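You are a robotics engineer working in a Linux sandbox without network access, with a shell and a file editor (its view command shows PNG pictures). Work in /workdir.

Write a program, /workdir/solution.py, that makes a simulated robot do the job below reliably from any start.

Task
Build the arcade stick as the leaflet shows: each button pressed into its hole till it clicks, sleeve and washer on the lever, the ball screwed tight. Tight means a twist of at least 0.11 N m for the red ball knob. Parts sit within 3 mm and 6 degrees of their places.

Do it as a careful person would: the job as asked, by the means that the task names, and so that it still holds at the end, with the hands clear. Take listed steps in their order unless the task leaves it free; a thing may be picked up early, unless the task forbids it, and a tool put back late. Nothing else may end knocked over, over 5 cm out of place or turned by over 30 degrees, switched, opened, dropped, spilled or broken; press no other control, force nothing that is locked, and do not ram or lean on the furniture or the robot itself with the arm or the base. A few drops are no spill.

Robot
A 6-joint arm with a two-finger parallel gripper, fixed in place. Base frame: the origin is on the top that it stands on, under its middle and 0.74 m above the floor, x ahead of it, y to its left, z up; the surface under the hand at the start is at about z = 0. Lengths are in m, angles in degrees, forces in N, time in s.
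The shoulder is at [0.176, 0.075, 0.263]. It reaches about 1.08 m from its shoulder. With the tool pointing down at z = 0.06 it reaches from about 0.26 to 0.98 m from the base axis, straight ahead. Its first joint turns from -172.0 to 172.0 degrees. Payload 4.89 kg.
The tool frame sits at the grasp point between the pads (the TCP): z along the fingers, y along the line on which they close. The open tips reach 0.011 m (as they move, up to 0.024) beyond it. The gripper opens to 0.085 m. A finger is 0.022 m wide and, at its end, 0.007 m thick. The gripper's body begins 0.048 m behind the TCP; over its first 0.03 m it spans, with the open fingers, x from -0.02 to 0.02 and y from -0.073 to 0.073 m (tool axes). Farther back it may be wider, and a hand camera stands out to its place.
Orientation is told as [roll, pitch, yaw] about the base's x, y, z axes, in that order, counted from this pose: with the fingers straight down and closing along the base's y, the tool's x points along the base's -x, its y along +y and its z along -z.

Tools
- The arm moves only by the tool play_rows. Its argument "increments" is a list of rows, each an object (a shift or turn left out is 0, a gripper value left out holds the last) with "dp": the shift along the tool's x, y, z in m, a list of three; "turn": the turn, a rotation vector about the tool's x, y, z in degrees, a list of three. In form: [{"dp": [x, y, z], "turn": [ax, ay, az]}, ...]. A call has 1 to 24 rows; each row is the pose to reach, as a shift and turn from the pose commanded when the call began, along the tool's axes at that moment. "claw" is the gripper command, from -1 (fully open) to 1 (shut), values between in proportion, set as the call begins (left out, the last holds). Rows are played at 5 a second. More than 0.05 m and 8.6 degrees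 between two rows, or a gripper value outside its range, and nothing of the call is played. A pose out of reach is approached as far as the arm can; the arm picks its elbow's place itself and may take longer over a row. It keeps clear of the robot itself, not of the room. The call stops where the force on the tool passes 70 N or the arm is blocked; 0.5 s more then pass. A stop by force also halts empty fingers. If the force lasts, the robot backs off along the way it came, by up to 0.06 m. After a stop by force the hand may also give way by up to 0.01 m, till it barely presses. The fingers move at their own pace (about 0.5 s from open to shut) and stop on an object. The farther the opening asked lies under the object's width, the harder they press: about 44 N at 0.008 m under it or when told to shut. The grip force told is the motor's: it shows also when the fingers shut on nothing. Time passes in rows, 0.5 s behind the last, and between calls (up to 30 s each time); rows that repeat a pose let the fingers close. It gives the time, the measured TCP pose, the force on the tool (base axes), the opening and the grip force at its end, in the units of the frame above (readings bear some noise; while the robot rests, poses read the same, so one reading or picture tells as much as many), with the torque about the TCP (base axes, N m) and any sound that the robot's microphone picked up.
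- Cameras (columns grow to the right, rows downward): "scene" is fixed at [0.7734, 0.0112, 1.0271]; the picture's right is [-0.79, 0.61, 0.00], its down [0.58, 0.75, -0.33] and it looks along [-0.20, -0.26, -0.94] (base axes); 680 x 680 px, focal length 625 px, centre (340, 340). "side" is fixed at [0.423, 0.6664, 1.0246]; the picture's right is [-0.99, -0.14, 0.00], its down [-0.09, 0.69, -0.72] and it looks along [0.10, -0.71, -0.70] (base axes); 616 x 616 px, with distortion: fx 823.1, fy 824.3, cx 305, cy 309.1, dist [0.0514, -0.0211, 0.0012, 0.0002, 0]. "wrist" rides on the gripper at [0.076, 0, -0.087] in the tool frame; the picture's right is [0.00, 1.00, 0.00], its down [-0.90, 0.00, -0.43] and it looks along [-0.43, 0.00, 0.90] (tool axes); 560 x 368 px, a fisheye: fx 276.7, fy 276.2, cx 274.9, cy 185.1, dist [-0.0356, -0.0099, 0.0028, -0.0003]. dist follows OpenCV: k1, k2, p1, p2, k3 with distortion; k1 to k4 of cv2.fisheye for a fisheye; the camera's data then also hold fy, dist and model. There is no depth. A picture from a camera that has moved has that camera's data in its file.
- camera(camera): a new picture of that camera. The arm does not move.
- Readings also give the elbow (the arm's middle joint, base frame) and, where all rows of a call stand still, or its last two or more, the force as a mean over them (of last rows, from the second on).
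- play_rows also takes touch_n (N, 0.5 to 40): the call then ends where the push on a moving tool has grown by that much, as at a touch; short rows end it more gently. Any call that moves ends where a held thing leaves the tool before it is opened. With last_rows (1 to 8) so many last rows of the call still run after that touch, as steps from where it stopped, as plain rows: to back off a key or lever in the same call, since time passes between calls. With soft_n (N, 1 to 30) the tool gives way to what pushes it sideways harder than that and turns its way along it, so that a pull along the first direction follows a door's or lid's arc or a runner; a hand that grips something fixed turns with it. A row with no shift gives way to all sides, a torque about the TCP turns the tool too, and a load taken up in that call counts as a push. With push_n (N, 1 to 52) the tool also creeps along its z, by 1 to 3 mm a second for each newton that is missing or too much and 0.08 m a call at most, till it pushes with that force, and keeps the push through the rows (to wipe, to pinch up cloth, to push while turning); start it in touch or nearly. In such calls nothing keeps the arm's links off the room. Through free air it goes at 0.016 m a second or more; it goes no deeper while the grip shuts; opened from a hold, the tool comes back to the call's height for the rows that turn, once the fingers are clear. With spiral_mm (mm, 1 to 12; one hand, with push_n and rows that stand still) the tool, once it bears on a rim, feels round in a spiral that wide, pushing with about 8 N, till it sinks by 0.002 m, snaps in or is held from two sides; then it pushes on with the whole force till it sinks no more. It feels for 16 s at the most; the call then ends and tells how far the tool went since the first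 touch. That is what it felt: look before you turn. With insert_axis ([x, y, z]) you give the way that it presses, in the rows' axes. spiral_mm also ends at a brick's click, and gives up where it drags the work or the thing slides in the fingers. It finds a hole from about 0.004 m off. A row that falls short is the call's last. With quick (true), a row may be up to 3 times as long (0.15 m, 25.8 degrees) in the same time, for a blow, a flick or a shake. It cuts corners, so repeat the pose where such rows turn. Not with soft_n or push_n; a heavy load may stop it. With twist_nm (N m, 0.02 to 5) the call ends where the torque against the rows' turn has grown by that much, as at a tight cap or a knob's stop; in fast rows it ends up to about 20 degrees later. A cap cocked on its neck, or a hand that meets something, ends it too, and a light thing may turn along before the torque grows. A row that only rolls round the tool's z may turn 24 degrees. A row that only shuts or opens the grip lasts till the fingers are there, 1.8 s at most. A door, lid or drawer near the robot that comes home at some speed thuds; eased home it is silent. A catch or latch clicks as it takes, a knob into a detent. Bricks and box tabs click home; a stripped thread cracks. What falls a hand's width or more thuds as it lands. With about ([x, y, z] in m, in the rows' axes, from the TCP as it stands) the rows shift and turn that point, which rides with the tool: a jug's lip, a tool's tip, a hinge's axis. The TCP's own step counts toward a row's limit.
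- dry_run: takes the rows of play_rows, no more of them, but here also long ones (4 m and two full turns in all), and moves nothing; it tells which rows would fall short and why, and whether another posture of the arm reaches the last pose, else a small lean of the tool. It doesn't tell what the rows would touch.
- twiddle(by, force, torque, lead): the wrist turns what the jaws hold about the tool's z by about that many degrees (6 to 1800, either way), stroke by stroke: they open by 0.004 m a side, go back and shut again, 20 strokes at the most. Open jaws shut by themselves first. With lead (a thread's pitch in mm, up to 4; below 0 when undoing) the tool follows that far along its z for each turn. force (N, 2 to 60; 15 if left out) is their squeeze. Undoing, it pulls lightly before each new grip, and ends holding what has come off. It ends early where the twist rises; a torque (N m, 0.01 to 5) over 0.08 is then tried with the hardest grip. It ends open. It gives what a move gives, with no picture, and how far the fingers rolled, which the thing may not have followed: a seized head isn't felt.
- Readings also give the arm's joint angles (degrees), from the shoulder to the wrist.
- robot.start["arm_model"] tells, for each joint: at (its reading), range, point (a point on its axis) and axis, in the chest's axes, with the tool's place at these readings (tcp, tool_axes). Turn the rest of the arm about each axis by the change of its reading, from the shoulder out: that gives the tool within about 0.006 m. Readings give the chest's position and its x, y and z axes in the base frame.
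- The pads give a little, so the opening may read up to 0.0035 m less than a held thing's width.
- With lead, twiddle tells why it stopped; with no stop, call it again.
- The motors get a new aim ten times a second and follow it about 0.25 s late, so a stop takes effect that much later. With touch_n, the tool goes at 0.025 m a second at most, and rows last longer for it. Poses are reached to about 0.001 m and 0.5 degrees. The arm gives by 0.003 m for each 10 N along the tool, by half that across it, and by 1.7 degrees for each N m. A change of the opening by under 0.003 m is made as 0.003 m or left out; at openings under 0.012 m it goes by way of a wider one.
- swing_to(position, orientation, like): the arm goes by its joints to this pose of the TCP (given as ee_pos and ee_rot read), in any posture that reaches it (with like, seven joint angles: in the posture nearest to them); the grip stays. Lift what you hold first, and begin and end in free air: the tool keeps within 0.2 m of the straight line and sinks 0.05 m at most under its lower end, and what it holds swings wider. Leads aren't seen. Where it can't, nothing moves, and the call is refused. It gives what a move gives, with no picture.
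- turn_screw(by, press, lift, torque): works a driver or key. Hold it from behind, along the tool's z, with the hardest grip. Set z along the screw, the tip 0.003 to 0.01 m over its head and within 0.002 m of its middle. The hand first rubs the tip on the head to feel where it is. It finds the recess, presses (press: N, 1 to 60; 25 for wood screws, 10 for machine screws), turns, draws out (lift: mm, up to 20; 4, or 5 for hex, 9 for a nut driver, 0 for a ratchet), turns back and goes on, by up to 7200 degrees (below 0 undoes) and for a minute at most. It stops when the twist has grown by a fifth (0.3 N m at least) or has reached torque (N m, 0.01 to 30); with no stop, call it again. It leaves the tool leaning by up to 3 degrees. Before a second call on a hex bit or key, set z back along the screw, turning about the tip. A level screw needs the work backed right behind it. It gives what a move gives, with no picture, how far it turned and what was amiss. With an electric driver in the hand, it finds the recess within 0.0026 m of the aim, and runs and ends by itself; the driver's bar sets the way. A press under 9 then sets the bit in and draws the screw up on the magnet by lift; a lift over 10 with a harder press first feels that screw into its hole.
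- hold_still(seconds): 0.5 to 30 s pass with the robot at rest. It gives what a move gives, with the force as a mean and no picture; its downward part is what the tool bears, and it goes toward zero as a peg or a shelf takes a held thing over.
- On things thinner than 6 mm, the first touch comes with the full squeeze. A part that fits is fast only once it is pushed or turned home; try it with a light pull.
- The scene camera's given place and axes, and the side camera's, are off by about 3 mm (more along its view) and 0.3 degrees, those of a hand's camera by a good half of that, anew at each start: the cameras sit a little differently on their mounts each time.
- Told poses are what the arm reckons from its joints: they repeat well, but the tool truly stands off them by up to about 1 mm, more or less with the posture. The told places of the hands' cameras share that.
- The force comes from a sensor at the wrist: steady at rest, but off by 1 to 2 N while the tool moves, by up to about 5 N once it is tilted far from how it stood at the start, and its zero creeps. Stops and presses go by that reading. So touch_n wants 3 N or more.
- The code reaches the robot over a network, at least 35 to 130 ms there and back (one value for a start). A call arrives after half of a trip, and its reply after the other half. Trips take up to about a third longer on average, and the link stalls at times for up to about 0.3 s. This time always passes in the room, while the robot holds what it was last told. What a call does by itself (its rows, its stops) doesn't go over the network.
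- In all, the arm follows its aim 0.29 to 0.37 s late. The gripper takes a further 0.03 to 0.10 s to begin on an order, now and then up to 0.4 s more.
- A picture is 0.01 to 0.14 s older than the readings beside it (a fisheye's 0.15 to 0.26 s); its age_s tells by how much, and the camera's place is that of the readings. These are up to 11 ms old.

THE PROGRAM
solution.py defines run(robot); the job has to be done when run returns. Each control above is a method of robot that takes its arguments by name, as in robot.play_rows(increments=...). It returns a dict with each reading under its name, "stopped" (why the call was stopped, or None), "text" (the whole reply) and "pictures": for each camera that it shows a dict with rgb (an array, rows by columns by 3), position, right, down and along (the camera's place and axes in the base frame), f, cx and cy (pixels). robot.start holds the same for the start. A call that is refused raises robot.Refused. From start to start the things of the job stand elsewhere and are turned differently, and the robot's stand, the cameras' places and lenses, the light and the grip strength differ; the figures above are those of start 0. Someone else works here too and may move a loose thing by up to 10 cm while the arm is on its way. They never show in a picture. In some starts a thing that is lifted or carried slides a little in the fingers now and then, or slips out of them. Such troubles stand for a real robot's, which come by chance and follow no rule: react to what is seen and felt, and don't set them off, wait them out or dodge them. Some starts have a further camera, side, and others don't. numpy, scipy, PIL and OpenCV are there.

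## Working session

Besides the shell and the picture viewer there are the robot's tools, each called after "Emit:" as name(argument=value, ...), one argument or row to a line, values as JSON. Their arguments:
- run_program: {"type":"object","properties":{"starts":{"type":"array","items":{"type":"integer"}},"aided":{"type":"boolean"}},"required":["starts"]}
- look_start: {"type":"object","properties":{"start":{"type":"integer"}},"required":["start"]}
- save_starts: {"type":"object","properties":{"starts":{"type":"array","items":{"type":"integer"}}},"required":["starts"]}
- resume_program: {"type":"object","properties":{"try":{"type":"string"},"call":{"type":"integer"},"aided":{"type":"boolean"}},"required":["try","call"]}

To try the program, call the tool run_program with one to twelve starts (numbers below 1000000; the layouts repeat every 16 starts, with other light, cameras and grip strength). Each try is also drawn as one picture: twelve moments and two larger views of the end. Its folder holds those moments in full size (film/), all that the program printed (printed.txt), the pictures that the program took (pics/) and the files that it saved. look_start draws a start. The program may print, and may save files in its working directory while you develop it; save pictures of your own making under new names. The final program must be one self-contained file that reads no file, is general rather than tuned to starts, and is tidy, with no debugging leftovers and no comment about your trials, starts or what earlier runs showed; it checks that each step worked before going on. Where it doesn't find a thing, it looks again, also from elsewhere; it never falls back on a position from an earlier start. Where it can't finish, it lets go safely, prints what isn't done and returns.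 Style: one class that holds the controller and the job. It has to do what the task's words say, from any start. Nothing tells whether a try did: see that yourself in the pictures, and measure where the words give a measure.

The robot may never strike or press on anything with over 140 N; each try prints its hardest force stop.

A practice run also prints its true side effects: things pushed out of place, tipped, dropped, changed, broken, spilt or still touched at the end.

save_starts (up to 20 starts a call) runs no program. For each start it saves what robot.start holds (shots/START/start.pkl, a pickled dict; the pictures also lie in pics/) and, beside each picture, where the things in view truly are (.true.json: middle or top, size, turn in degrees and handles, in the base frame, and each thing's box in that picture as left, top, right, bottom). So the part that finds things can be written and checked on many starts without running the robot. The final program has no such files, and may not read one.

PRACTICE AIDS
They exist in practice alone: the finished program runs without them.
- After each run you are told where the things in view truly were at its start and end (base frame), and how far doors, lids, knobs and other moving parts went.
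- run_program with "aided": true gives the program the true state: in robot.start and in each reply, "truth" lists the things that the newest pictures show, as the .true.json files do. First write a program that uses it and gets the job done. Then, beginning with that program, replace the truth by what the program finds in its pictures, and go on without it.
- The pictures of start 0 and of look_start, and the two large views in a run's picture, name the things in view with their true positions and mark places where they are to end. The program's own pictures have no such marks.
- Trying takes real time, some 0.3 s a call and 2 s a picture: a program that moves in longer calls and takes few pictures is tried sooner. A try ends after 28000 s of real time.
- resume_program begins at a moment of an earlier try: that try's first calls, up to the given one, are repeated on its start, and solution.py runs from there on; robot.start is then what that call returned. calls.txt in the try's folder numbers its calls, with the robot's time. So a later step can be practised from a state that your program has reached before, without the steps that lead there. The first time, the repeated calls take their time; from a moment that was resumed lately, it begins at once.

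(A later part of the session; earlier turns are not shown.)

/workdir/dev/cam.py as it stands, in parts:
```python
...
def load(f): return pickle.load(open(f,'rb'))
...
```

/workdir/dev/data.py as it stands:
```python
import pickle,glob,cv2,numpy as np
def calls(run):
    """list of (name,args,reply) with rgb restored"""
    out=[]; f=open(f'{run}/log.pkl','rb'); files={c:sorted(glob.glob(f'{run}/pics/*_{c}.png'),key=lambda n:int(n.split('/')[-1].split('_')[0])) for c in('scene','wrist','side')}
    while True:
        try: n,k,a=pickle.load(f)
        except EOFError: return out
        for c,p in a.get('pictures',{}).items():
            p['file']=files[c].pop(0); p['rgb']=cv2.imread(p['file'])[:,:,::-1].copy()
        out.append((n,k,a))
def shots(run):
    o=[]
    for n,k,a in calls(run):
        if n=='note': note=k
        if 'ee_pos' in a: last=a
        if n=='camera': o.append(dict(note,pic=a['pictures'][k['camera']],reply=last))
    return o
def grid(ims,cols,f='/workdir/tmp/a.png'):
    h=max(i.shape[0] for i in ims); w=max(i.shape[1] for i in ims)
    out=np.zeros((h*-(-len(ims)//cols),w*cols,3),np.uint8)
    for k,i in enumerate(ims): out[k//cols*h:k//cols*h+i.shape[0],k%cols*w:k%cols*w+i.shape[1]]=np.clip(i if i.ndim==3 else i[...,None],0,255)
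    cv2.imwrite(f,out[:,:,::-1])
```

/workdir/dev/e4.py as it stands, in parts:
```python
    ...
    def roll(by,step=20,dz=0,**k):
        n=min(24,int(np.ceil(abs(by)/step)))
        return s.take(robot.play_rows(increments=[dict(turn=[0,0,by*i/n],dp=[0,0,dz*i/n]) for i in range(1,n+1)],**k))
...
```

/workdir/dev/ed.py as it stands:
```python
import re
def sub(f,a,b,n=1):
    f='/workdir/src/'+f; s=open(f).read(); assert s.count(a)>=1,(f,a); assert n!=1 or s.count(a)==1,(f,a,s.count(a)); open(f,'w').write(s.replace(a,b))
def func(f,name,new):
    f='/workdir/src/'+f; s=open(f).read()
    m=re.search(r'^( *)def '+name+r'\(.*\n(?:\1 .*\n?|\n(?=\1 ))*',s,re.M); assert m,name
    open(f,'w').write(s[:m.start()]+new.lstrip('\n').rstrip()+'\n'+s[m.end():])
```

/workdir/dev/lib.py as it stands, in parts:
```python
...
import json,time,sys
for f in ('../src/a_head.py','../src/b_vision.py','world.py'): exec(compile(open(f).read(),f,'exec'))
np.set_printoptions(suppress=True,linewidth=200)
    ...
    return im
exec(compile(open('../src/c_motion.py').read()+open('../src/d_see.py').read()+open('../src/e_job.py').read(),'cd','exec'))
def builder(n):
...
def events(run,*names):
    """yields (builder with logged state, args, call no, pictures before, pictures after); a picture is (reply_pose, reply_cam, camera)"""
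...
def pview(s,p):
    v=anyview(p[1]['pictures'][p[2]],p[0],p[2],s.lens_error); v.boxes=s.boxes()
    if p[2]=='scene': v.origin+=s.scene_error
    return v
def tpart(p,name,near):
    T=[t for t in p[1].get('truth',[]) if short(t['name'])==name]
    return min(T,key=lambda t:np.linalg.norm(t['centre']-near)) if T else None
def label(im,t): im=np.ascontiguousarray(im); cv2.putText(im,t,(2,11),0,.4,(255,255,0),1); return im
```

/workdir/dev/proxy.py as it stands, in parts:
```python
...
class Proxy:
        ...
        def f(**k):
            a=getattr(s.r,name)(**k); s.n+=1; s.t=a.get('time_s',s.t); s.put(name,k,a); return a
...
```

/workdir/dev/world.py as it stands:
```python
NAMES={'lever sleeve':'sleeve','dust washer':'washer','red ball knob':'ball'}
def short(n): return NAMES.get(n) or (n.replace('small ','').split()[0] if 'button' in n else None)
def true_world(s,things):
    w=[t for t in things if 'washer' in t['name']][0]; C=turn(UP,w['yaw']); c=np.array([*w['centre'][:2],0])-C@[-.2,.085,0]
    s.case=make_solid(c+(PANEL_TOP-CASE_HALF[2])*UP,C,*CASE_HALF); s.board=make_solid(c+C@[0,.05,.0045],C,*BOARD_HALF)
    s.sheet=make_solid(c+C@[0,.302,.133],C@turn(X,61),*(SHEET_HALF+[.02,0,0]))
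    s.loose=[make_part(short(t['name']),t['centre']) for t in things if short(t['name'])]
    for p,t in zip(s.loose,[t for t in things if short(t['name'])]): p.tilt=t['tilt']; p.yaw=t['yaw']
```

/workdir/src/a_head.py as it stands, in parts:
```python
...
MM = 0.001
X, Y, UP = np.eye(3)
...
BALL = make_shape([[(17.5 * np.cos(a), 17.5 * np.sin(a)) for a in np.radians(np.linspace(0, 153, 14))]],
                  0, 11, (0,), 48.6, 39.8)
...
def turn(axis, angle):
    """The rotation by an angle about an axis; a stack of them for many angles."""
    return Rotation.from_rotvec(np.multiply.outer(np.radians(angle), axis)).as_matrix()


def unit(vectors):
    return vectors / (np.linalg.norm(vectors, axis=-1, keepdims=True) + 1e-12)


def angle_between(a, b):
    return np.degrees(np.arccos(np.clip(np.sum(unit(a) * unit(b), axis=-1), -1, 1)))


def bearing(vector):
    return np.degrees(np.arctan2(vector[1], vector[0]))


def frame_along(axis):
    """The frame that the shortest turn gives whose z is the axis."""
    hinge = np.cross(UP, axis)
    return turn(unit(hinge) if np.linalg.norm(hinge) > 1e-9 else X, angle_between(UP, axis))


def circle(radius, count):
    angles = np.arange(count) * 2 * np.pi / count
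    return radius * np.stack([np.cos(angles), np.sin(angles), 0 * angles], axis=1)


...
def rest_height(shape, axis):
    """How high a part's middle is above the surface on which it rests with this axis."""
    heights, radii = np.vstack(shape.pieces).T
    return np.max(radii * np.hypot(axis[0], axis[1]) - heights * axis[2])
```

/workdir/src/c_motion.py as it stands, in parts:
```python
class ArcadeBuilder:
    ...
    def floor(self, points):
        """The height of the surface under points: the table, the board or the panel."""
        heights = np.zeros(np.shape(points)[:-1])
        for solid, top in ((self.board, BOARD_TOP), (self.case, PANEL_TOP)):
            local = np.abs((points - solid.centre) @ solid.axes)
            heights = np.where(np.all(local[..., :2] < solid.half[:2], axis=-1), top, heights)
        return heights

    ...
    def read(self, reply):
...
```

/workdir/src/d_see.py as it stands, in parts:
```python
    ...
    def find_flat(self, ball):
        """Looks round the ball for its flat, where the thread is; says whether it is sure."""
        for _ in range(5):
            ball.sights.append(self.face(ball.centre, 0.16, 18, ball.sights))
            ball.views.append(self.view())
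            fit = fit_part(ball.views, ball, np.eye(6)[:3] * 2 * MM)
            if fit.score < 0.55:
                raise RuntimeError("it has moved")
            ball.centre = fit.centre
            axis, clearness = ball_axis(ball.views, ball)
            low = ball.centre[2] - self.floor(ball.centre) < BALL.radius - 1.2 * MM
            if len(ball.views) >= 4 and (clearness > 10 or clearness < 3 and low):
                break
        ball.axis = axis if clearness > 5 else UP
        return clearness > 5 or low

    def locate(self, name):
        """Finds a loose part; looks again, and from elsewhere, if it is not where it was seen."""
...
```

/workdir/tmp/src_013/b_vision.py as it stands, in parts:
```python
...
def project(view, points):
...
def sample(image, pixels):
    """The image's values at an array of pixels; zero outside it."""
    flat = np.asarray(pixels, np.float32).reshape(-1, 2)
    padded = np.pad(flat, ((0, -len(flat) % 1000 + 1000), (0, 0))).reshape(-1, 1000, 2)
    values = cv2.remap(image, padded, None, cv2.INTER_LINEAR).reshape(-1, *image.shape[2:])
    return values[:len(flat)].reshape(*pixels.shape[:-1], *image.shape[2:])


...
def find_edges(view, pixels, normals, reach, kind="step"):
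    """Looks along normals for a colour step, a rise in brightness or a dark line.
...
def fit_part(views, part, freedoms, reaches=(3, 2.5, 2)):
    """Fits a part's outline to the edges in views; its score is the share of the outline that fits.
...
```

View /workdir/tmp/a.png

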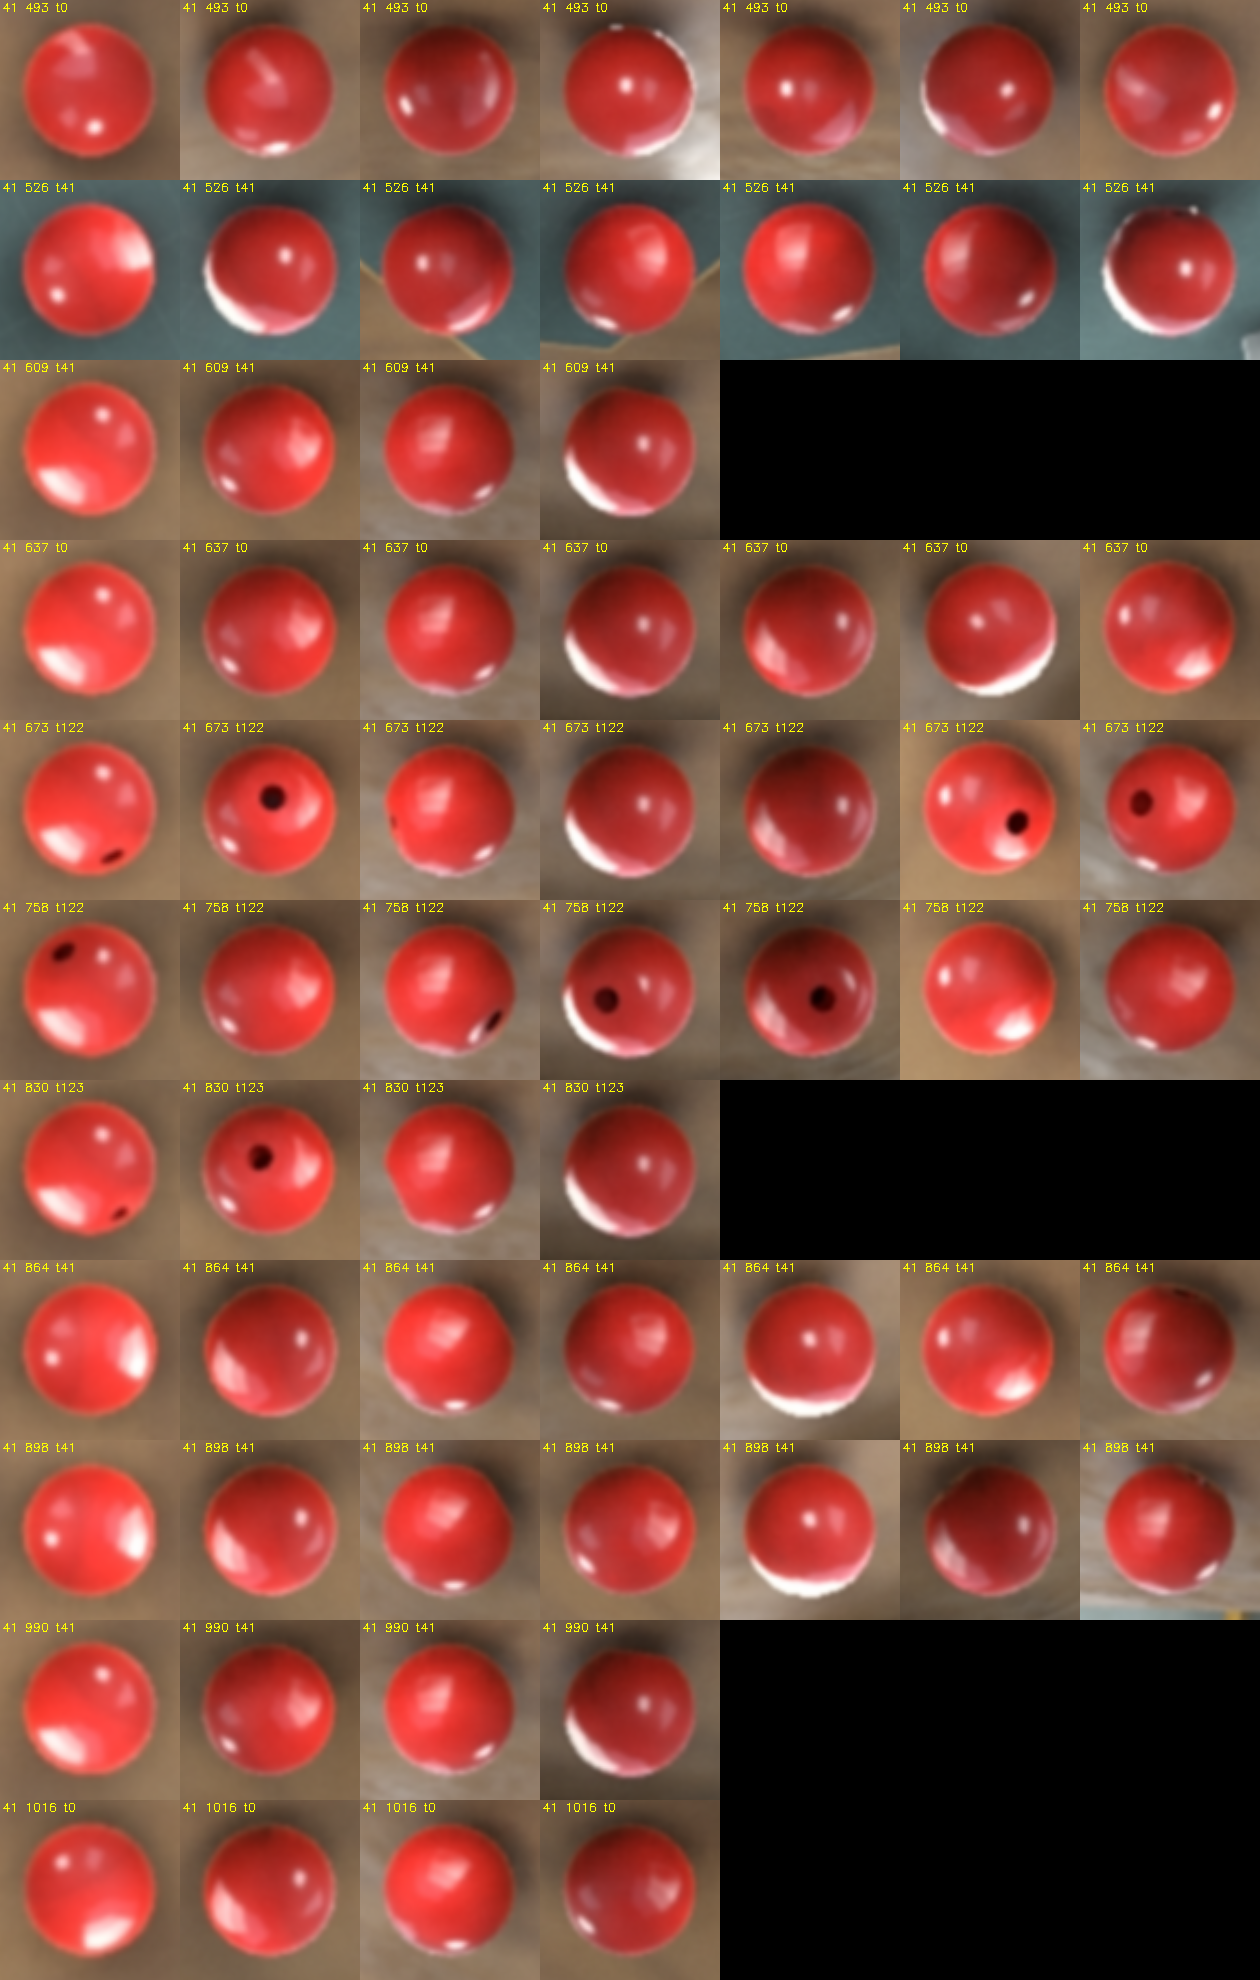

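```bash
cd /workdir && cd dev && cat > t32.py <<'E'
from lib import *
import glob,os
D=[]
for run in sorted(os.path.basename(r) for r in glob.glob('../runs/01[2-9]_*')):
    ev=list(events(run,'find_flat','pick'))
    for (s,a,n,B,A),nx in zip(ev,ev[1:]):
        if s.event!='find_flat' or nx[0].event!='pick': continue
        P=[p for p in B[-2:]+A[:len(nx[3])-len(B)] if p[2]=='wrist']; b=a[0]
        if len(P)>8: continue
        t=tpart(P[0],'ball',b.centre)
        V=[pview(s,p) for p in P]
        for v in V: v.rgb=v.rgb.astype(np.float16); v.tone=None; v.clear=v.clear.astype(np.uint8)
        D.append((run,n,V,b,float(s.floor(b.centre)),t['tilt'] if t else -1))
pickle.dump(D,open('../tmp/balls.pkl','wb')); print(len(D))
E
time python3 t32.py
```

```text
67
real	0m48.823s
user	0m39.733s
sys	0m3.953s
```

```bash
cd /workdir/dev && cat > t33.py <<'E'
from lib import *
D=pickle.load(open('../tmp/balls.pkl','rb'))
AX=np.array([yaw @ turn(X, tilt) @ UP for tilt in range(36, 181, 6) for yaw in turn(UP, np.arange(0, 360, 6))])
def dents_red(view,ball):
    sight = view.origin - ball.centre
    lean = BALL.radius / np.linalg.norm(sight)
    ways = (circle(np.sqrt(1 - lean ** 2), 120) + lean * UP) @ frame_along(sight).T
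    steps=np.arange(-4.5,3.01,.25)
    pix=project(view,ball.centre+(BALL.radius+steps[:,None,None]*MM)*ways)
    tone=np.log(sample(view.rgb,pix)+OFF); red=tone[...,0]-tone[...,1]
    inside,outside=red[:4].mean(0),red[-4:].mean(0)
    share=np.clip((red-outside)/np.maximum(inside-outside,.1),0,1)
    dent=-(steps[0]+.25*np.clip(3*share-1,0,1).sum(0))
    glare=tone[...,2].max(0)-np.maximum(tone[0,:,2],tone[-1,:,2])
    trust=np.clip((inside-outside-.15)/.2,0,1)*(sample(view.clear,pix).min(0)>.99)*np.clip(2-glare/.15,0,1)
    return ways,dent,trust
def dents_old(view,ball):
    sight = view.origin - ball.centre
    lean = BALL.radius / np.linalg.norm(sight)
    ways = (circle(np.sqrt(1 - lean ** 2), 120) + lean * UP) @ frame_along(sight).T
    pixels = project(view, ball.centre + (BALL.radius - MM) * ways)
    outward = project(view, ball.centre + BALL.radius * ways) - pixels
    scale = np.linalg.norm(outward, axis=1)
    offsets, trust = find_edges(view, pixels, unit(outward), np.round(3 * scale.mean()))
    return ways,1 - offsets / scale, np.nan_to_num(trust)
def gain(V,ball,f):
    g=0
    for view in V:
        ways,dent,trust=f(view,ball); basis=circle(1, 120) + UP
        dent=dent-np.median(dent)
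        for _ in range(5):
            even = trust / (1 + (dent / 0.3) ** 2)
            dent = dent - basis @ np.linalg.solve(basis.T * even @ basis + np.eye(3), basis.T @ (even * dent))
        flat = rest_height(BALL, UP)
        e=(BALL.radius - flat / np.maximum(-np.vstack([AX,UP]) @ ways.T, flat / BALL.radius)) / MM
        g=g+(np.minimum(dent ** 2, 1) - np.minimum((dent - e) ** 2, 1)) @ trust
    return g[:-1]-g[-1]
def hole(V,ball):
    g=0; fr=np.array([frame_along(a) for a in AX]) if 'FR' not in globals() else FR; globals()['FR']=fr
    for view in V:
        mid=ball.centre-rest_height(BALL,UP)*AX
        facing=-np.sum(AX*unit(view.origin-mid),axis=1)
        ring=mid[:,None]+circle(6*MM,8)@fr.transpose(0,2,1)
        R=np.log(view.rgb[...,0]+15)
        dark=sample(R,project(view,ring)).min(1)-sample(R,project(view,mid))
        g=g+np.clip((facing-.3)/.3,0,1)*sample(view.clear,project(view,mid))*np.clip(dark-.25,-.25,1.5)
    return g
def show(g): i=np.argmax(g); return '%3.0f/%4.0f %5.1f'%(angle_between(AX[i],UP),bearing(AX[i]),g[i])
OFF=15
if __name__=='__main__':
  for run,n,V,b,fl,t in sorted(D,key=lambda d:d[5]):
    for v in V: v.rgb=v.rgb.astype(np.float32); v.clear=v.clear.astype(np.float32)
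    b.shape=BALL; f=fit_part(V,b,np.eye(6)[:3]*2*MM)
    go,gr,h=gain(V,f,dents_old),gain(V,f,dents_red),hole(V,f)
    print(run[:3],run[9:].ljust(2),str(n).rjust(4),len(V),'T%3d'%t,'h %.1f'%((f.centre[2]-fl)*1e3),'| hole',show(h),'| old',show(go+40*h),'| red',show(gr+40*h))
E
python3 t33.py
```

```text
012 13  465 4 T  0 h 15.5 | hole  36/ -90   0.0 | old  36/ -72   0.0 | red  66/ -30   1.6
012 15  489 4 T  0 h 15.7 | hole  36/ -90   0.0 | old  36/ -72   0.0 | red  36/-174   1.0
012 2   585 4 T  0 h 16.1 | hole  36/ -90   0.0 | old  36/-138   0.0 | red  36/-138   0.0
012 2   653 6 T  0 h 16.0 | hole  36/ -90   0.0 | old  36/  90  -2.3 | red  36/  96  -2.5
012 3   505 5 T  0 h 15.7 | hole  36/ -90   0.0 | old  36/  90  -0.8 | red  36/  90  -0.8
012 8   638 7 T  0 h 16.4 | hole  36/ -90   0.0 | old  36/  96  -0.0 | red  36/  96  -0.0
012 9   470 4 T  0 h 16.3 | hole  36/ -90   0.0 | old  36/  84   0.3 | red  42/  96   0.1
012 9   530 7 T  0 h 16.6 | hole  36/ -90   0.0 | old  36/  90 -12.1 | red  36/ -84 -12.2
013 13  221 4 T  0 h 15.5 | hole  36/ -90   0.0 | old  48/ -48   0.2 | red  84/ -18   1.6
013 13  422 6 T  0 h 15.7 | hole  36/ -90   0.0 | old  54/ -48  -7.6 | red  54/ -42  -5.2
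013 21  248 4 T  0 h 15.8 | hole  36/ -90   0.0 | old  36/ -36   0.0 | red  36/ -48   0.1
013 21  551 4 T  0 h 15.7 | hole  36/ -90   0.0 | old  48/  48   0.2 | red  36/ 114   0.2
013 8   310 6 T  0 h 16.1 | hole  36/ -90   0.0 | old  72/ 156 -10.0 | red  72/ 156  -9.6
013 8   592 4 T  0 h 15.7 | hole  36/ -90   0.0 | old  54/  90   0.3 | red  36/  78   0.1
014 34  522 6 T  0 h 16.1 | hole  36/ -90   0.0 | old  66/-162  -8.4 | red  66/ 174  -4.9
014 35  635 5 T  0 h 16.1 | hole  36/ -90   0.0 | old  66/  -0  -0.6 | red  60/-168   0.7
014 36  486 4 T  0 h 15.9 | hole  36/ -90   0.0 | old  36/ -60   0.1 | red  36/ -66   0.6
014 36  622 4 T  0 h 16.2 | hole  36/ -90   0.0 | old  60/  42   0.0 | red  36/  12   0.0
014 38  461 4 T  0 h 15.6 | hole  36/ -90   0.0 | old  66/  -0   0.0 | red  66/  -0   0.2
014 39  517 4 T  0 h 15.8 | hole  36/ -90   0.0 | old  54/ -18   0.2 | red  36/  12   0.5
014 40  543 4 T  0 h 16.1 | hole  36/ -90   0.0 | old  36/ -42   0.5 | red  36/-102   0.6
014 41  493 7 T  0 h 15.5 | hole  36/ -90   0.0 | old  36/  96  -0.7 | red  36/  96  -0.8
014 41  637 7 T  0 h 15.9 | hole  36/ -90   0.0 | old  36/ -48  -2.0 | red  36/ -48  -1.8
014 41 1016 4 T  0 h 15.7 | hole  36/ -90   0.0 | old  36/ -54   0.1 | red  36/ -54   1.0
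014 42  437 6 T  0 h 15.7 | hole  36/ -90   0.0 | old  66/-168  -0.0 | red  66/-114  -6.8
014 43  501 4 T  0 h 15.7 | hole  36/ -90   0.0 | old  54/ -42   5.3 | red  66/ -54   1.4
014 43  554 4 T  0 h 15.7 | hole  36/ -90   0.0 | old  48/  -0   0.1 | red  36/  -0   0.0
014 44  445 5 T  0 h 15.7 | hole  36/ -90   0.0 | old  48/ -48   0.8 | red  36/ -42   0.1
014 47  434 7 T  0 h 15.9 | hole  36/ -90   0.0 | old  36/ -42  -0.5 | red  36/ -42  -0.2
014 47  522 7 T  0 h 16.0 | hole  36/ -90   0.0 | old  60/ 174 -13.2 | red  60/ 174 -10.1
012 9   498 7 T 41 h 17.7 | hole  36/ -90   0.0 | old  36/ -54  13.6 | red  36/ -54  14.4
013 13  368 4 T 41 h 16.8 | hole  36/ -90   0.0 | old  36/ -42  -1.6 | red  36/ -42  -1.6
013 13  393 6 T 41 h 17.0 | hole  36/ -90   0.0 | old  36/  48  15.7 | red  36/  48   7.9
013 8   482 7 T 41 h 17.5 | hole  36/ -90   0.0 | old  36/  36  -9.3 | red  36/  36  -7.2
013 8   566 4 T 41 h 17.3 | hole  36/ -90   0.0 | old  42/-168  29.7 | red  48/-168  22.6
014 36  595 4 T 41 h 17.5 | hole  36/ -90   0.0 | old  36/ 162  12.9 | red  36/ -30   0.0
014 41  526 7 T 41 h 17.2 | hole  36/ -90   0.0 | old  36/  36 -12.2 | red  54/-126  -8.8
014 41  609 4 T 41 h 17.3 | hole  36/ -90   0.0 | old  54/  12  11.6 | red  60/  12   4.0
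014 41  864 7 T 41 h 17.0 | hole  36/ -90   0.0 | old  36/ 114   2.5 | red  36/ -54  -0.5
014 41  898 7 T 41 h 17.0 | hole  36/ -90   0.0 | old  36/ -54   0.6 | red  36/ 114  19.8
014 41  990 4 T 41 h 17.0 | hole  36/ -90   0.0 | old  48/  18  14.1 | red  54/  18  11.1
012 8   506 4 T 58 h 17.5 | hole  36/ -90   0.0 | old  48/  30  20.9 | red  60/  36  21.1
012 8   532 7 T 58 h 17.4 | hole  36/ -90   0.0 | old  60/  18   2.4 | red  60/  24   3.9
014 36  511 7 T 58 h 17.3 | hole  36/ -90   0.0 | old  60/-138  -5.9 | red  36/ -84  -5.1
014 43  527 4 T 58 h 17.0 | hole  36/ -90   0.0 | old  66/-126  16.2 | red  72/-126  11.7
014 47  497 4 T 58 h 17.0 | hole  36/ -90   0.0 | old  60/ -78  17.1 | red  72/ -78   6.3
012 8   606 7 T 59 h 17.4 | hole  36/ -90   0.0 | old  54/  36  10.1 | red  48/  36  14.5
012 8   481 4 T 62 h 17.9 | hole  36/ -90   0.0 | old  60/  12  13.5 | red  72/  24  11.8
013 8   278 6 T 62 h 17.4 | hole  36/ -90   0.0 | old  54/  12  10.1 | red  54/  12  11.1
014 40  520 4 T 62 h 17.5 | hole  36/ -90   0.0 | old  66/  12  14.2 | red  60/  12  15.2
013 21  428 7 T 82 h 17.7 | hole  84/-132   0.6 | old  84/-132  11.5 | red  84/-132   4.1
013 21  517 7 T 82 h 17.6 | hole  84/ 162   0.4 | old  84/ 162  -1.5 | red  84/ 162  10.4
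013 8   351 7 T 82 h 18.1 | hole  84/ -54   0.3 | old  84/ -48  -9.2 | red  36/  78  -9.8
013 8   411 7 T 82 h 18.0 | hole  84/-102   0.9 | old  84/-102  27.5 | red  84/-102  18.4
013 13  291 7 T122 h 16.6 | hole 120/ -36   2.8 | old 120/ -36  99.6 | red 120/ -36 110.1
013 21  326 7 T122 h 16.9 | hole 120/  96   2.0 | old 120/  96  61.7 | red 120/  96  75.4
014 41  673 7 T122 h 16.8 | hole 126/-126   2.7 | old 126/-126  95.6 | red 126/-126  95.9
014 41  758 7 T122 h 16.7 | hole 120/  66   2.3 | old 120/  66  84.3 | red 120/  66  78.6
013 13  257 7 T123 h 17.2 | hole 120/ -78   0.9 | old 126/ -84  23.2 | red 126/ -84  32.7
013 13  335 6 T123 h 17.3 | hole 126/-162   1.4 | old 126/-156  65.1 | red 126/-156  49.9
013 21  289 7 T123 h 16.9 | hole 126/  -6   0.3 | old 126/  -6   8.9 | red 126/ -12   3.3
013 8   456 4 T123 h 17.6 | hole 126/ -66   1.3 | old 126/ -66  64.1 | red 126/ -66  56.1
014 41  830 4 T123 h 17.3 | hole 126/-120   0.9 | old 126/-120  45.0 | red 126/-120  43.7
013 21  370 7 T148 h 17.5 | hole 150/ 174   2.5 | old 150/ 180 120.2 | red 150/ 174  93.5
013 21  401 5 T148 h 17.4 | hole 150/-168   2.1 | old 150/-168  93.8 | red 150/-168  82.2
013 8   386 4 T148 h 18.0 | hole 144/ -72   1.3 | old 144/ -66  62.4 | red 144/ -66  63.8
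014 47  470 4 T148 h 17.6 | hole 144/ 138   2.5 | old 144/ 132 109.0 | red 144/ 138 101.3
```

```bash
cd /workdir/dev && cat > t34.py <<'E'
from t33 import *
low=angle_between(AX,UP)<70
for run,n,V,b,fl,t in sorted(D,key=lambda d:d[5]):
    if t>70: continue
    for v in V: v.rgb=v.rgb.astype(np.float32); v.clear=v.clear.astype(np.float32)
    b.shape=BALL; f=fit_part(V,b,np.eye(6)[:3]*2*MM)
    go,gr=(np.where(low,gain(V,f,x),-99) for x in (dents_old,dents_red))
    if t or (go+gr).max()>3: print(run[:3],run[9:].ljust(2),str(n).rjust(4),len(V),'T%3d'%t,'h %.1f'%((f.centre[2]-fl)*1e3),'| old',show(go),'| red',show(gr),'| sum',show(go+gr))
E
python3 t34.py
```

```text
014 35  635 5 T  0 h 16.1 | old  60/-168   2.2 | red  60/-168   4.1 | sum  60/-168   6.3
014 43  501 4 T  0 h 15.7 | old  54/ -42   5.3 | red  66/ -54   1.4 | sum  60/ -42   5.7
012 9   498 7 T 41 h 17.7 | old  36/ -54  13.6 | red  36/ -54  14.4 | sum  36/ -54  28.0
013 13  368 4 T 41 h 16.8 | old  66/  18   0.1 | red  66/  18   0.0 | sum  66/  18   0.1
013 13  393 6 T 41 h 17.0 | old  36/  48  15.7 | red  36/  48   7.9 | sum  36/  48  23.6
013 8   482 7 T 41 h 17.5 | old  36/  36  -9.3 | red  36/  36  -7.2 | sum  36/  36 -16.5
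013 8   566 4 T 41 h 17.3 | old  42/-168  29.7 | red  48/-168  22.6 | sum  42/-168  51.8
014 36  595 4 T 41 h 17.5 | old  36/ 162  12.9 | red  66/  78   0.3 | sum  36/ 162  10.6
014 41  526 7 T 41 h 17.2 | old  60/-126  -9.9 | red  60/-126  -7.8 | sum  60/-126 -17.6
014 41  609 4 T 41 h 17.3 | old  54/  12  11.6 | red  60/  18   5.1 | sum  60/  12  14.4
014 41  864 7 T 41 h 17.0 | old  36/ 114   2.5 | red  36/ -54  -0.5 | sum  36/ 108  -1.0
014 41  898 7 T 41 h 17.0 | old  36/ -54   0.6 | red  36/ 114  19.8 | sum  36/ 114  17.9
014 41  990 4 T 41 h 17.0 | old  48/  18  14.1 | red  54/  18  11.1 | sum  48/  18  23.4
012 8   506 4 T 58 h 17.5 | old  48/  30  20.9 | red  60/  36  21.1 | sum  54/  36  41.7
012 8   532 7 T 58 h 17.4 | old  66/  18   3.2 | red  66/  24   6.6 | sum  66/  24   6.9
014 36  511 7 T 58 h 17.3 | old  66/-138  -2.6 | red  36/ -84  -5.1 | sum  66/-138  -8.7
014 43  527 4 T 58 h 17.0 | old  66/-126  16.2 | red  66/-126  10.0 | sum  66/-126  26.2
014 47  497 4 T 58 h 17.0 | old  60/ -78  17.1 | red  66/ -84   4.6 | sum  66/ -78  20.8
012 8   606 7 T 59 h 17.4 | old  54/  36  10.1 | red  48/  36  14.5 | sum  48/  36  24.3
012 8   481 4 T 62 h 17.9 | old  60/  12  13.5 | red  54/   6  11.6 | sum  54/   6  23.7
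013 8   278 6 T 62 h 17.4 | old  54/  12  10.1 | red  54/  12  11.1 | sum  54/  12  21.3
014 40  520 4 T 62 h 17.5 | old  66/  12  14.2 | red  60/  12  15.2 | sum  66/  12  29.2
```

```bash
cd /workdir/dev && cat > t35.py <<'E'
from t33 import *
ims=[]
for run,n,V,b,fl,t in D:
    if (run[9:],n) not in (('8',482),('41',526),('36',511),('41',864)): continue
    for v in V: v.rgb=v.rgb.astype(np.float32); v.clear=v.clear.astype(np.float32)
    b.shape=BALL; f=fit_part(V,b,np.eye(6)[:3]*2*MM)
    for v in V[1:]:
        z=unit(f.centre-v.origin); x=unit(np.cross(z,UP)); y=np.cross(z,x); N=230; a=np.linspace(-.023,.023,N)
        g=f.centre+a[None,:,None]*x+a[:,None,None]*y
        im=sample(v.rgb,project(v,g)); im=255*(im/200)**.6
        for fn,col in ((lambda v,f:(dents_old(v,f)[0],np.zeros(120),np.arange(120)%2),(255,255,255)),(dents_old,(0,255,0)),(dents_red,(0,100,255))):
            w,d,tr=fn(v,f); P=f.centre+(BALL.radius-d[:,None]*MM)*w-v.origin; P=P/(P@z)[:,None]*np.linalg.norm(f.centre-v.origin)
            for p,q,k in zip(P@x,P@y,tr):
                if k>.4: im[int(round((q/.023+1)/2*(N-1))),int(round((p/.023+1)/2*(N-1)))]=col
        ims.append(label(im[80:],f'{run[9:]} {n} z{angle_between(-z,UP):.0f} az{bearing(-z):.0f}'))
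grid(ims,6)
E
python3 t35.py
```

```text
(no output)
```

View /workdir/tmp/a.png

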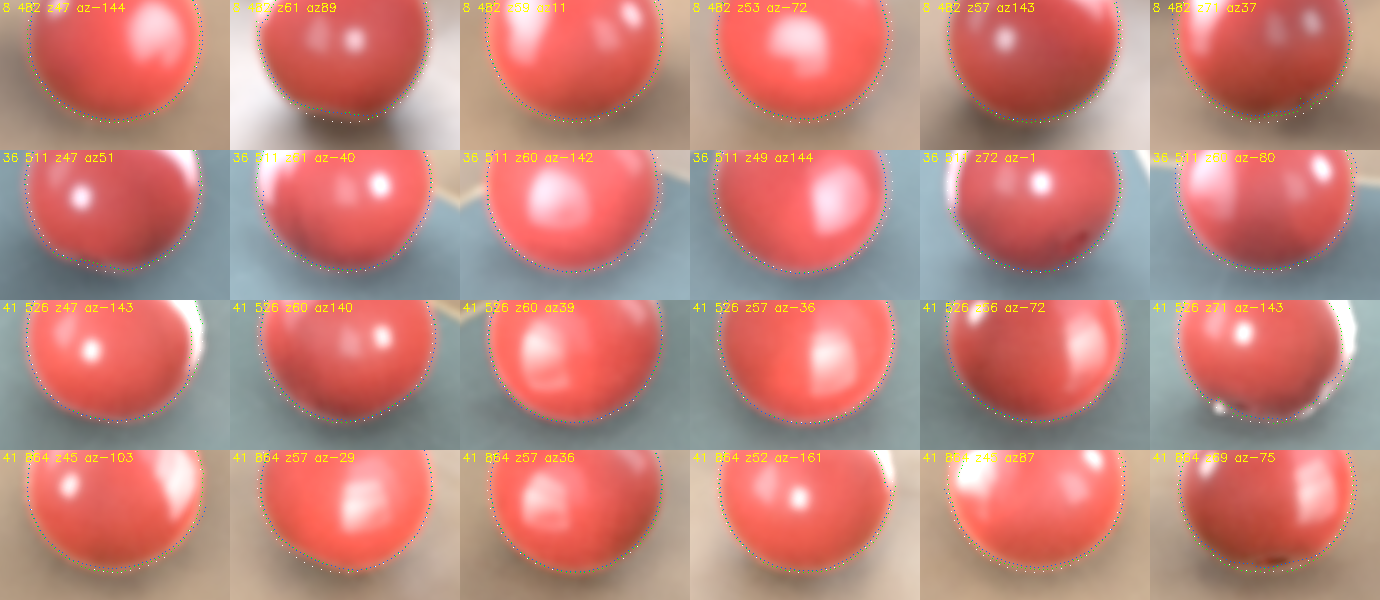

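```bash
cd /workdir/dev && python3 - <<'E'
s=open('t33.py').read()
s=s.replace("""        e=(BALL.radius - flat / np.maximum(-np.vstack([AX,UP]) @ ways.T, flat / BALL.radius)) / MM
""","""        h=np.cos(np.radians(np.maximum(0,ALPHA-angle_between(-np.vstack([AX,UP])[:,None],ways))))
        e=BALL.radius/MM*(1-np.min([np.roll(h,k,axis=1)/np.cos(np.radians(3*k)) for k in range(-9,10)],axis=0))
""").replace("OFF=15","OFF=15; ALPHA=float(sys.argv[1]) if len(sys.argv)>1 else 27")
open('t33.py','w').write(s)
E
python3 t34.py 27; python3 t34.py 31 | cut -c1-48
```

```text
012 13  465 4 T  0 h 15.5 | old  36/-168   0.9 | red  42/-174   2.4 | sum  42/-174   3.1
012 15  489 4 T  0 h 15.7 | old  42/-174   1.0 | red  42/-168   3.1 | sum  42/-174   4.0
014 35  635 5 T  0 h 16.1 | old  66/ -18   5.1 | red  60/-156   4.4 | sum  60/-156   9.5
014 41  493 7 T  0 h 15.5 | old  48/ -66   2.5 | red  48/ -66   1.3 | sum  48/ -66   3.9
014 43  501 4 T  0 h 15.7 | old  66/ -48   7.8 | red  66/ -54   1.3 | sum  66/ -48   9.0
014 44  445 5 T  0 h 15.7 | old  48/ 150   2.3 | red  48/ 150   1.7 | sum  48/ 150   4.0
012 9   498 7 T 41 h 17.7 | old  42/ -60  10.8 | red  42/ -60  14.9 | sum  42/ -60  25.7
013 13  368 4 T 41 h 16.8 | old  36/ -72   1.5 | red  54/-174   0.5 | sum  36/ -66   1.7
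013 13  393 6 T 41 h 17.0 | old  42/  54  15.7 | red  36/  54  12.6 | sum  42/  48  26.1
013 8   482 7 T 41 h 17.5 | old  36/-114   9.9 | red  36/  24   1.9 | sum  42/-108   8.9
013 8   566 4 T 41 h 17.3 | old  42/-162  28.3 | red  42/-174  25.9 | sum  42/-168  53.3
014 36  595 4 T 41 h 17.5 | old  36/ 156  16.3 | red  42/ 162   9.9 | sum  36/ 150  25.0
014 41  526 7 T 41 h 17.2 | old  36/  12   6.7 | red  36/  18   1.1 | sum  36/  18   7.1
014 41  609 4 T 41 h 17.3 | old  48/   6  11.6 | red  36/  -6   5.5 | sum  36/  -0  15.9
014 41  864 7 T 41 h 17.0 | old  42/ 108  12.5 | red  36/ 108  10.3 | sum  36/ 114  21.1
014 41  898 7 T 41 h 17.0 | old  42/ 108  11.5 | red  36/ 114  29.0 | sum  36/ 114  38.7
014 41  990 4 T 41 h 17.0 | old  42/  12  14.4 | red  36/   6  11.4 | sum  36/  12  24.6
012 8   506 4 T 58 h 17.5 | old  54/  30  18.0 | red  60/  30  22.6 | sum  60/  30  36.8
012 8   532 7 T 58 h 17.4 | old  54/  18   7.1 | red  54/  30   9.1 | sum  54/  24  15.0
014 36  511 7 T 58 h 17.3 | old  54/-144   8.6 | red  60/-138   4.6 | sum  54/-138  10.6
014 43  527 4 T 58 h 17.0 | old  60/-120  19.7 | red  60/-126  17.9 | sum  60/-126  37.2
014 47  497 4 T 58 h 17.0 | old  60/ -72  20.7 | red  66/ -72  14.2 | sum  60/ -72  32.2
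012 8   606 7 T 59 h 17.4 | old  54/  36  13.2 | red  48/  30  17.7 | sum  54/  36  30.2
012 8   481 4 T 62 h 17.9 | old  60/  18  11.9 | red  66/  18  12.4 | sum  60/  12  23.8
013 8   278 6 T 62 h 17.4 | old  60/  12  11.7 | red  60/  12  15.1 | sum  60/  12  26.9
014 40  520 4 T 62 h 17.5 | old  66/  12  13.7 | red  66/  12  15.1 | sum  66/  12  28.8
012 13  465 4 T  0 h 15.5 | old  36/-174   1.1 |
012 15  489 4 T  0 h 15.7 | old  36/-174   1.2 |
014 35  635 5 T  0 h 16.1 | old  60/-162   5.0 |
014 43  501 4 T  0 h 15.7 | old  60/ -42   7.9 |
012 9   498 7 T 41 h 17.7 | old  36/ -60  14.6 |
013 13  368 4 T 41 h 16.8 | old  36/ -60   0.8 |
013 13  393 6 T 41 h 17.0 | old  36/  54  17.6 |
013 8   482 7 T 41 h 17.5 | old  36/  24  -1.4 |
013 8   566 4 T 41 h 17.3 | old  36/-168  30.4 |
014 36  595 4 T 41 h 17.5 | old  42/ 162  14.1 |
014 41  526 7 T 41 h 17.2 | old  36/  18   1.8 |
014 41  609 4 T 41 h 17.3 | old  36/  -6  11.8 |
014 41  864 7 T 41 h 17.0 | old  36/ 108   9.1 |
014 41  898 7 T 41 h 17.0 | old  42/ 108   1.6 |
014 41  990 4 T 41 h 17.0 | old  36/   6  13.8 |
012 8   506 4 T 58 h 17.5 | old  48/  30  17.2 |
012 8   532 7 T 58 h 17.4 | old  60/  18   7.0 |
014 36  511 7 T 58 h 17.3 | old  60/-138   4.5 |
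014 43  527 4 T 58 h 17.0 | old  66/-126  17.9 |
014 47  497 4 T 58 h 17.0 | old  66/ -78  17.8 |
012 8   606 7 T 59 h 17.4 | old  66/  24  12.8 |
012 8   481 4 T 62 h 17.9 | old  66/  18  12.8 |
013 8   278 6 T 62 h 17.4 | old  60/  12  12.4 |
014 40  520 4 T 62 h 17.5 | old  60/  12  14.0 |
```

```bash
cd /workdir/dev && python3 - <<'E'
from ed import *
func('b_vision.py','ball_axis','''
def dent_gains(view, ball, axes):
    """How much better than a full sphere a ball's flat explains its outline, for each of some axes."""
    sight = view.origin - ball.centre
    lean = BALL.radius / np.linalg.norm(sight)
    ways = (circle(np.sqrt(1 - lean ** 2), 120) + lean * UP) @ frame_along(sight).T
    pixels = project(view, ball.centre + (BALL.radius - MM) * ways)
    outward = project(view, ball.centre + BALL.radius * ways) - pixels
    scale = np.linalg.norm(outward, axis=1)
    offsets, trust = find_edges(view, pixels, unit(outward), np.round(3 * scale.mean()))
    dents, trust, basis = 1 - offsets / scale, np.nan_to_num(trust), circle(1, 120) + UP
    for _ in range(5):
        even = trust / (1 + (dents / 0.3) ** 2)
        dents = dents - basis @ np.linalg.solve(basis.T * even @ basis + np.eye(3), basis.T @ (even * dents))
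    within = np.arccos(rest_height(BALL, UP) / BALL.radius) - np.radians(angle_between(-axes[:, None], ways))
    support = np.cos(np.maximum(within, 0))
    radii = np.min([np.roll(support, shift, axis=1) / np.cos(shift * np.pi / 60) for shift in range(-9, 10)], axis=0)
    return (np.minimum(dents ** 2, 1) - np.minimum((dents - (1 - radii) * BALL.radius / MM) ** 2, 1)) @ trust


def bore_gains(view, ball, axes):
    """How clearly a ball's dark bore shows where each of some axes puts it; below zero if it fails to."""
    mouths = ball.centre - rest_height(BALL, UP) * axes
    across = unit(np.cross(axes, UP))
    rings = mouths[:, None] + circle(6 * MM, 8) @ np.stack([across, np.cross(axes, across), axes], axis=1)
    red, pixels = view.tone[..., 0].copy(), project(view, mouths)
    darkness = np.clip(sample(red, project(view, rings)).min(axis=1) - sample(red, pixels) - 0.15, 0, 1.5)
    facing = np.sum(axes * unit(mouths - view.origin), axis=1)
    return sample(view.clear, pixels) * (40 * darkness * np.clip(facing / 0.3 - 1, 0, 1)
                                         - 10 * np.clip(facing / 0.2 - 3, 0, 1))


def ball_axis(views, ball):
    """The likeliest axis of a ball that does not stand on its flat, and how clearly the views show it."""
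    axes = np.vstack([turn(UP, np.arange(0, 360, 6)) @ turn(X, tilt) @ UP for tilt in range(36, 180, 6)])
    gains = sum(dent_gains(view, ball, axes) + bore_gains(view, ball, axes) for view in views)
    return axes[np.argmax(gains)], gains.max()
''')
sub('d_see.py','''            axis, clearness = ball_axis(ball.views, ball)
            low = ball.centre[2] - self.floor(ball.centre) < BALL.radius - 1.2 * MM
            if len(ball.views) >= 4 and (clearness > 10 or clearness < 3 and low):
                break
        ball.axis = axis if clearness > 5 else UP
        return clearness > 5 or low
''','''            axis, clearness = ball_axis(ball.views, ball)
            raised = (ball.centre[2] - self.floor(ball.centre) - rest_height(BALL, UP)) / MM
            tilted = clearness + 10 * np.clip(raised - 1, -1, 0.6)
            if len(ball.views) >= 4 and not -3 < tilted < 18:
                break
        ball.axis = axis if tilted > 7 else UP
        return not 0 < tilted < 7
''')
E
cat > t36.py <<'E'
from lib import *
D=pickle.load(open('../tmp/balls.pkl','rb'))
for run,n,V,b,fl,t in sorted(D,key=lambda d:d[5]):
    for v in V: v.rgb=v.rgb.astype(np.float32); v.clear=v.clear.astype(np.float32); v.tone=np.log(v.rgb+15)
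    b.shape=BALL
    for k in range(4,len(V)+1):
        f=fit_part(V[:k],b,np.eye(6)[:3]*2*MM); ax,c=ball_axis(V[:k],f)
        e=c+10*np.clip((f.centre[2]-fl-rest_height(BALL,UP))/MM-1,-1,.6)
        if not -3<e<18: break
    print('T%d:%d/%d'%(t,k,len(V)),'%.0f/%.0f'%(angle_between(ax,UP),bearing(ax)) if t else '','e%.0f'%e,end=' | ')
E
python3 t36.py
```

```text
T0:4/4  e-9 | T0:4/4  e-8 | T0:4/4  e-5 | T0:6/6  e-0 | T0:4/5  e-9 | T0:7/7  e-2 | T0:4/4  e-3 | T0:7/7  e-0 | T0:4/4  e-8 | T0:4/6  e-8 | T0:4/4  e-8 | T0:4/4  e-8 | T0:4/6  e-4 | T0:4/4  e-7 | T0:6/6  e-2 | T0:5/5  e1 | T0:4/4  e-6 | T0:4/4  e-2 | T0:4/4  e-10 | T0:4/4  e-7 | T0:4/4  e-4 | T0:4/7  e-6 | T0:4/7  e-5 | T0:4/4  e-8 | T0:6/6  e2 | T0:4/4  e2 | T0:4/4  e-9 | T0:4/5  e-6 | T0:4/7  e-5 | T0:4/7  e-4 | T41:7/7 42/-60 e16 | T41:4/4 36/-72 e4 | T41:6/6 42/54 e19 | T41:7/7 36/-114 e17 | T41:4/4 42/-162 e34 | T41:4/4 36/156 e22 | T41:7/7 36/12 e14 | T41:4/4 48/6 e17 | T41:7/7 42/108 e17 | T41:7/7 42/108 e16 | T41:4/4 42/12 e18 | T58:4/4 54/30 e24 | T58:7/7 54/18 e13 | T58:7/7 54/-144 e15 | T58:4/4 60/-120 e24 | T58:4/4 60/-72 e25 | T59:5/7 54/36 e19 | T62:4/4 60/18 e18 | T62:6/6 60/12 e17 | T62:4/4 66/12 e19 | T82:4/7 84/-132 e33 | T82:4/7 84/162 e25 | T82:7/7 84/-48 e15 | T82:4/7 78/-108 e20 | T122:4/7 120/-36 e67 | T122:4/7 126/96 e46 | T122:4/7 126/-126 e47 | T122:4/7 126/66 e49 | T123:4/7 126/-78 e48 | T123:4/6 126/-156 e60 | T123:5/7 126/-12 e19 | T123:4/4 126/-66 e69 | T123:4/4 126/-120 e49 | T148:4/7 144/180 e76 | T148:4/5 150/-168 e84 | T148:4/4 144/-66 e62 | T148:4/4 144/132 e104 | 
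```

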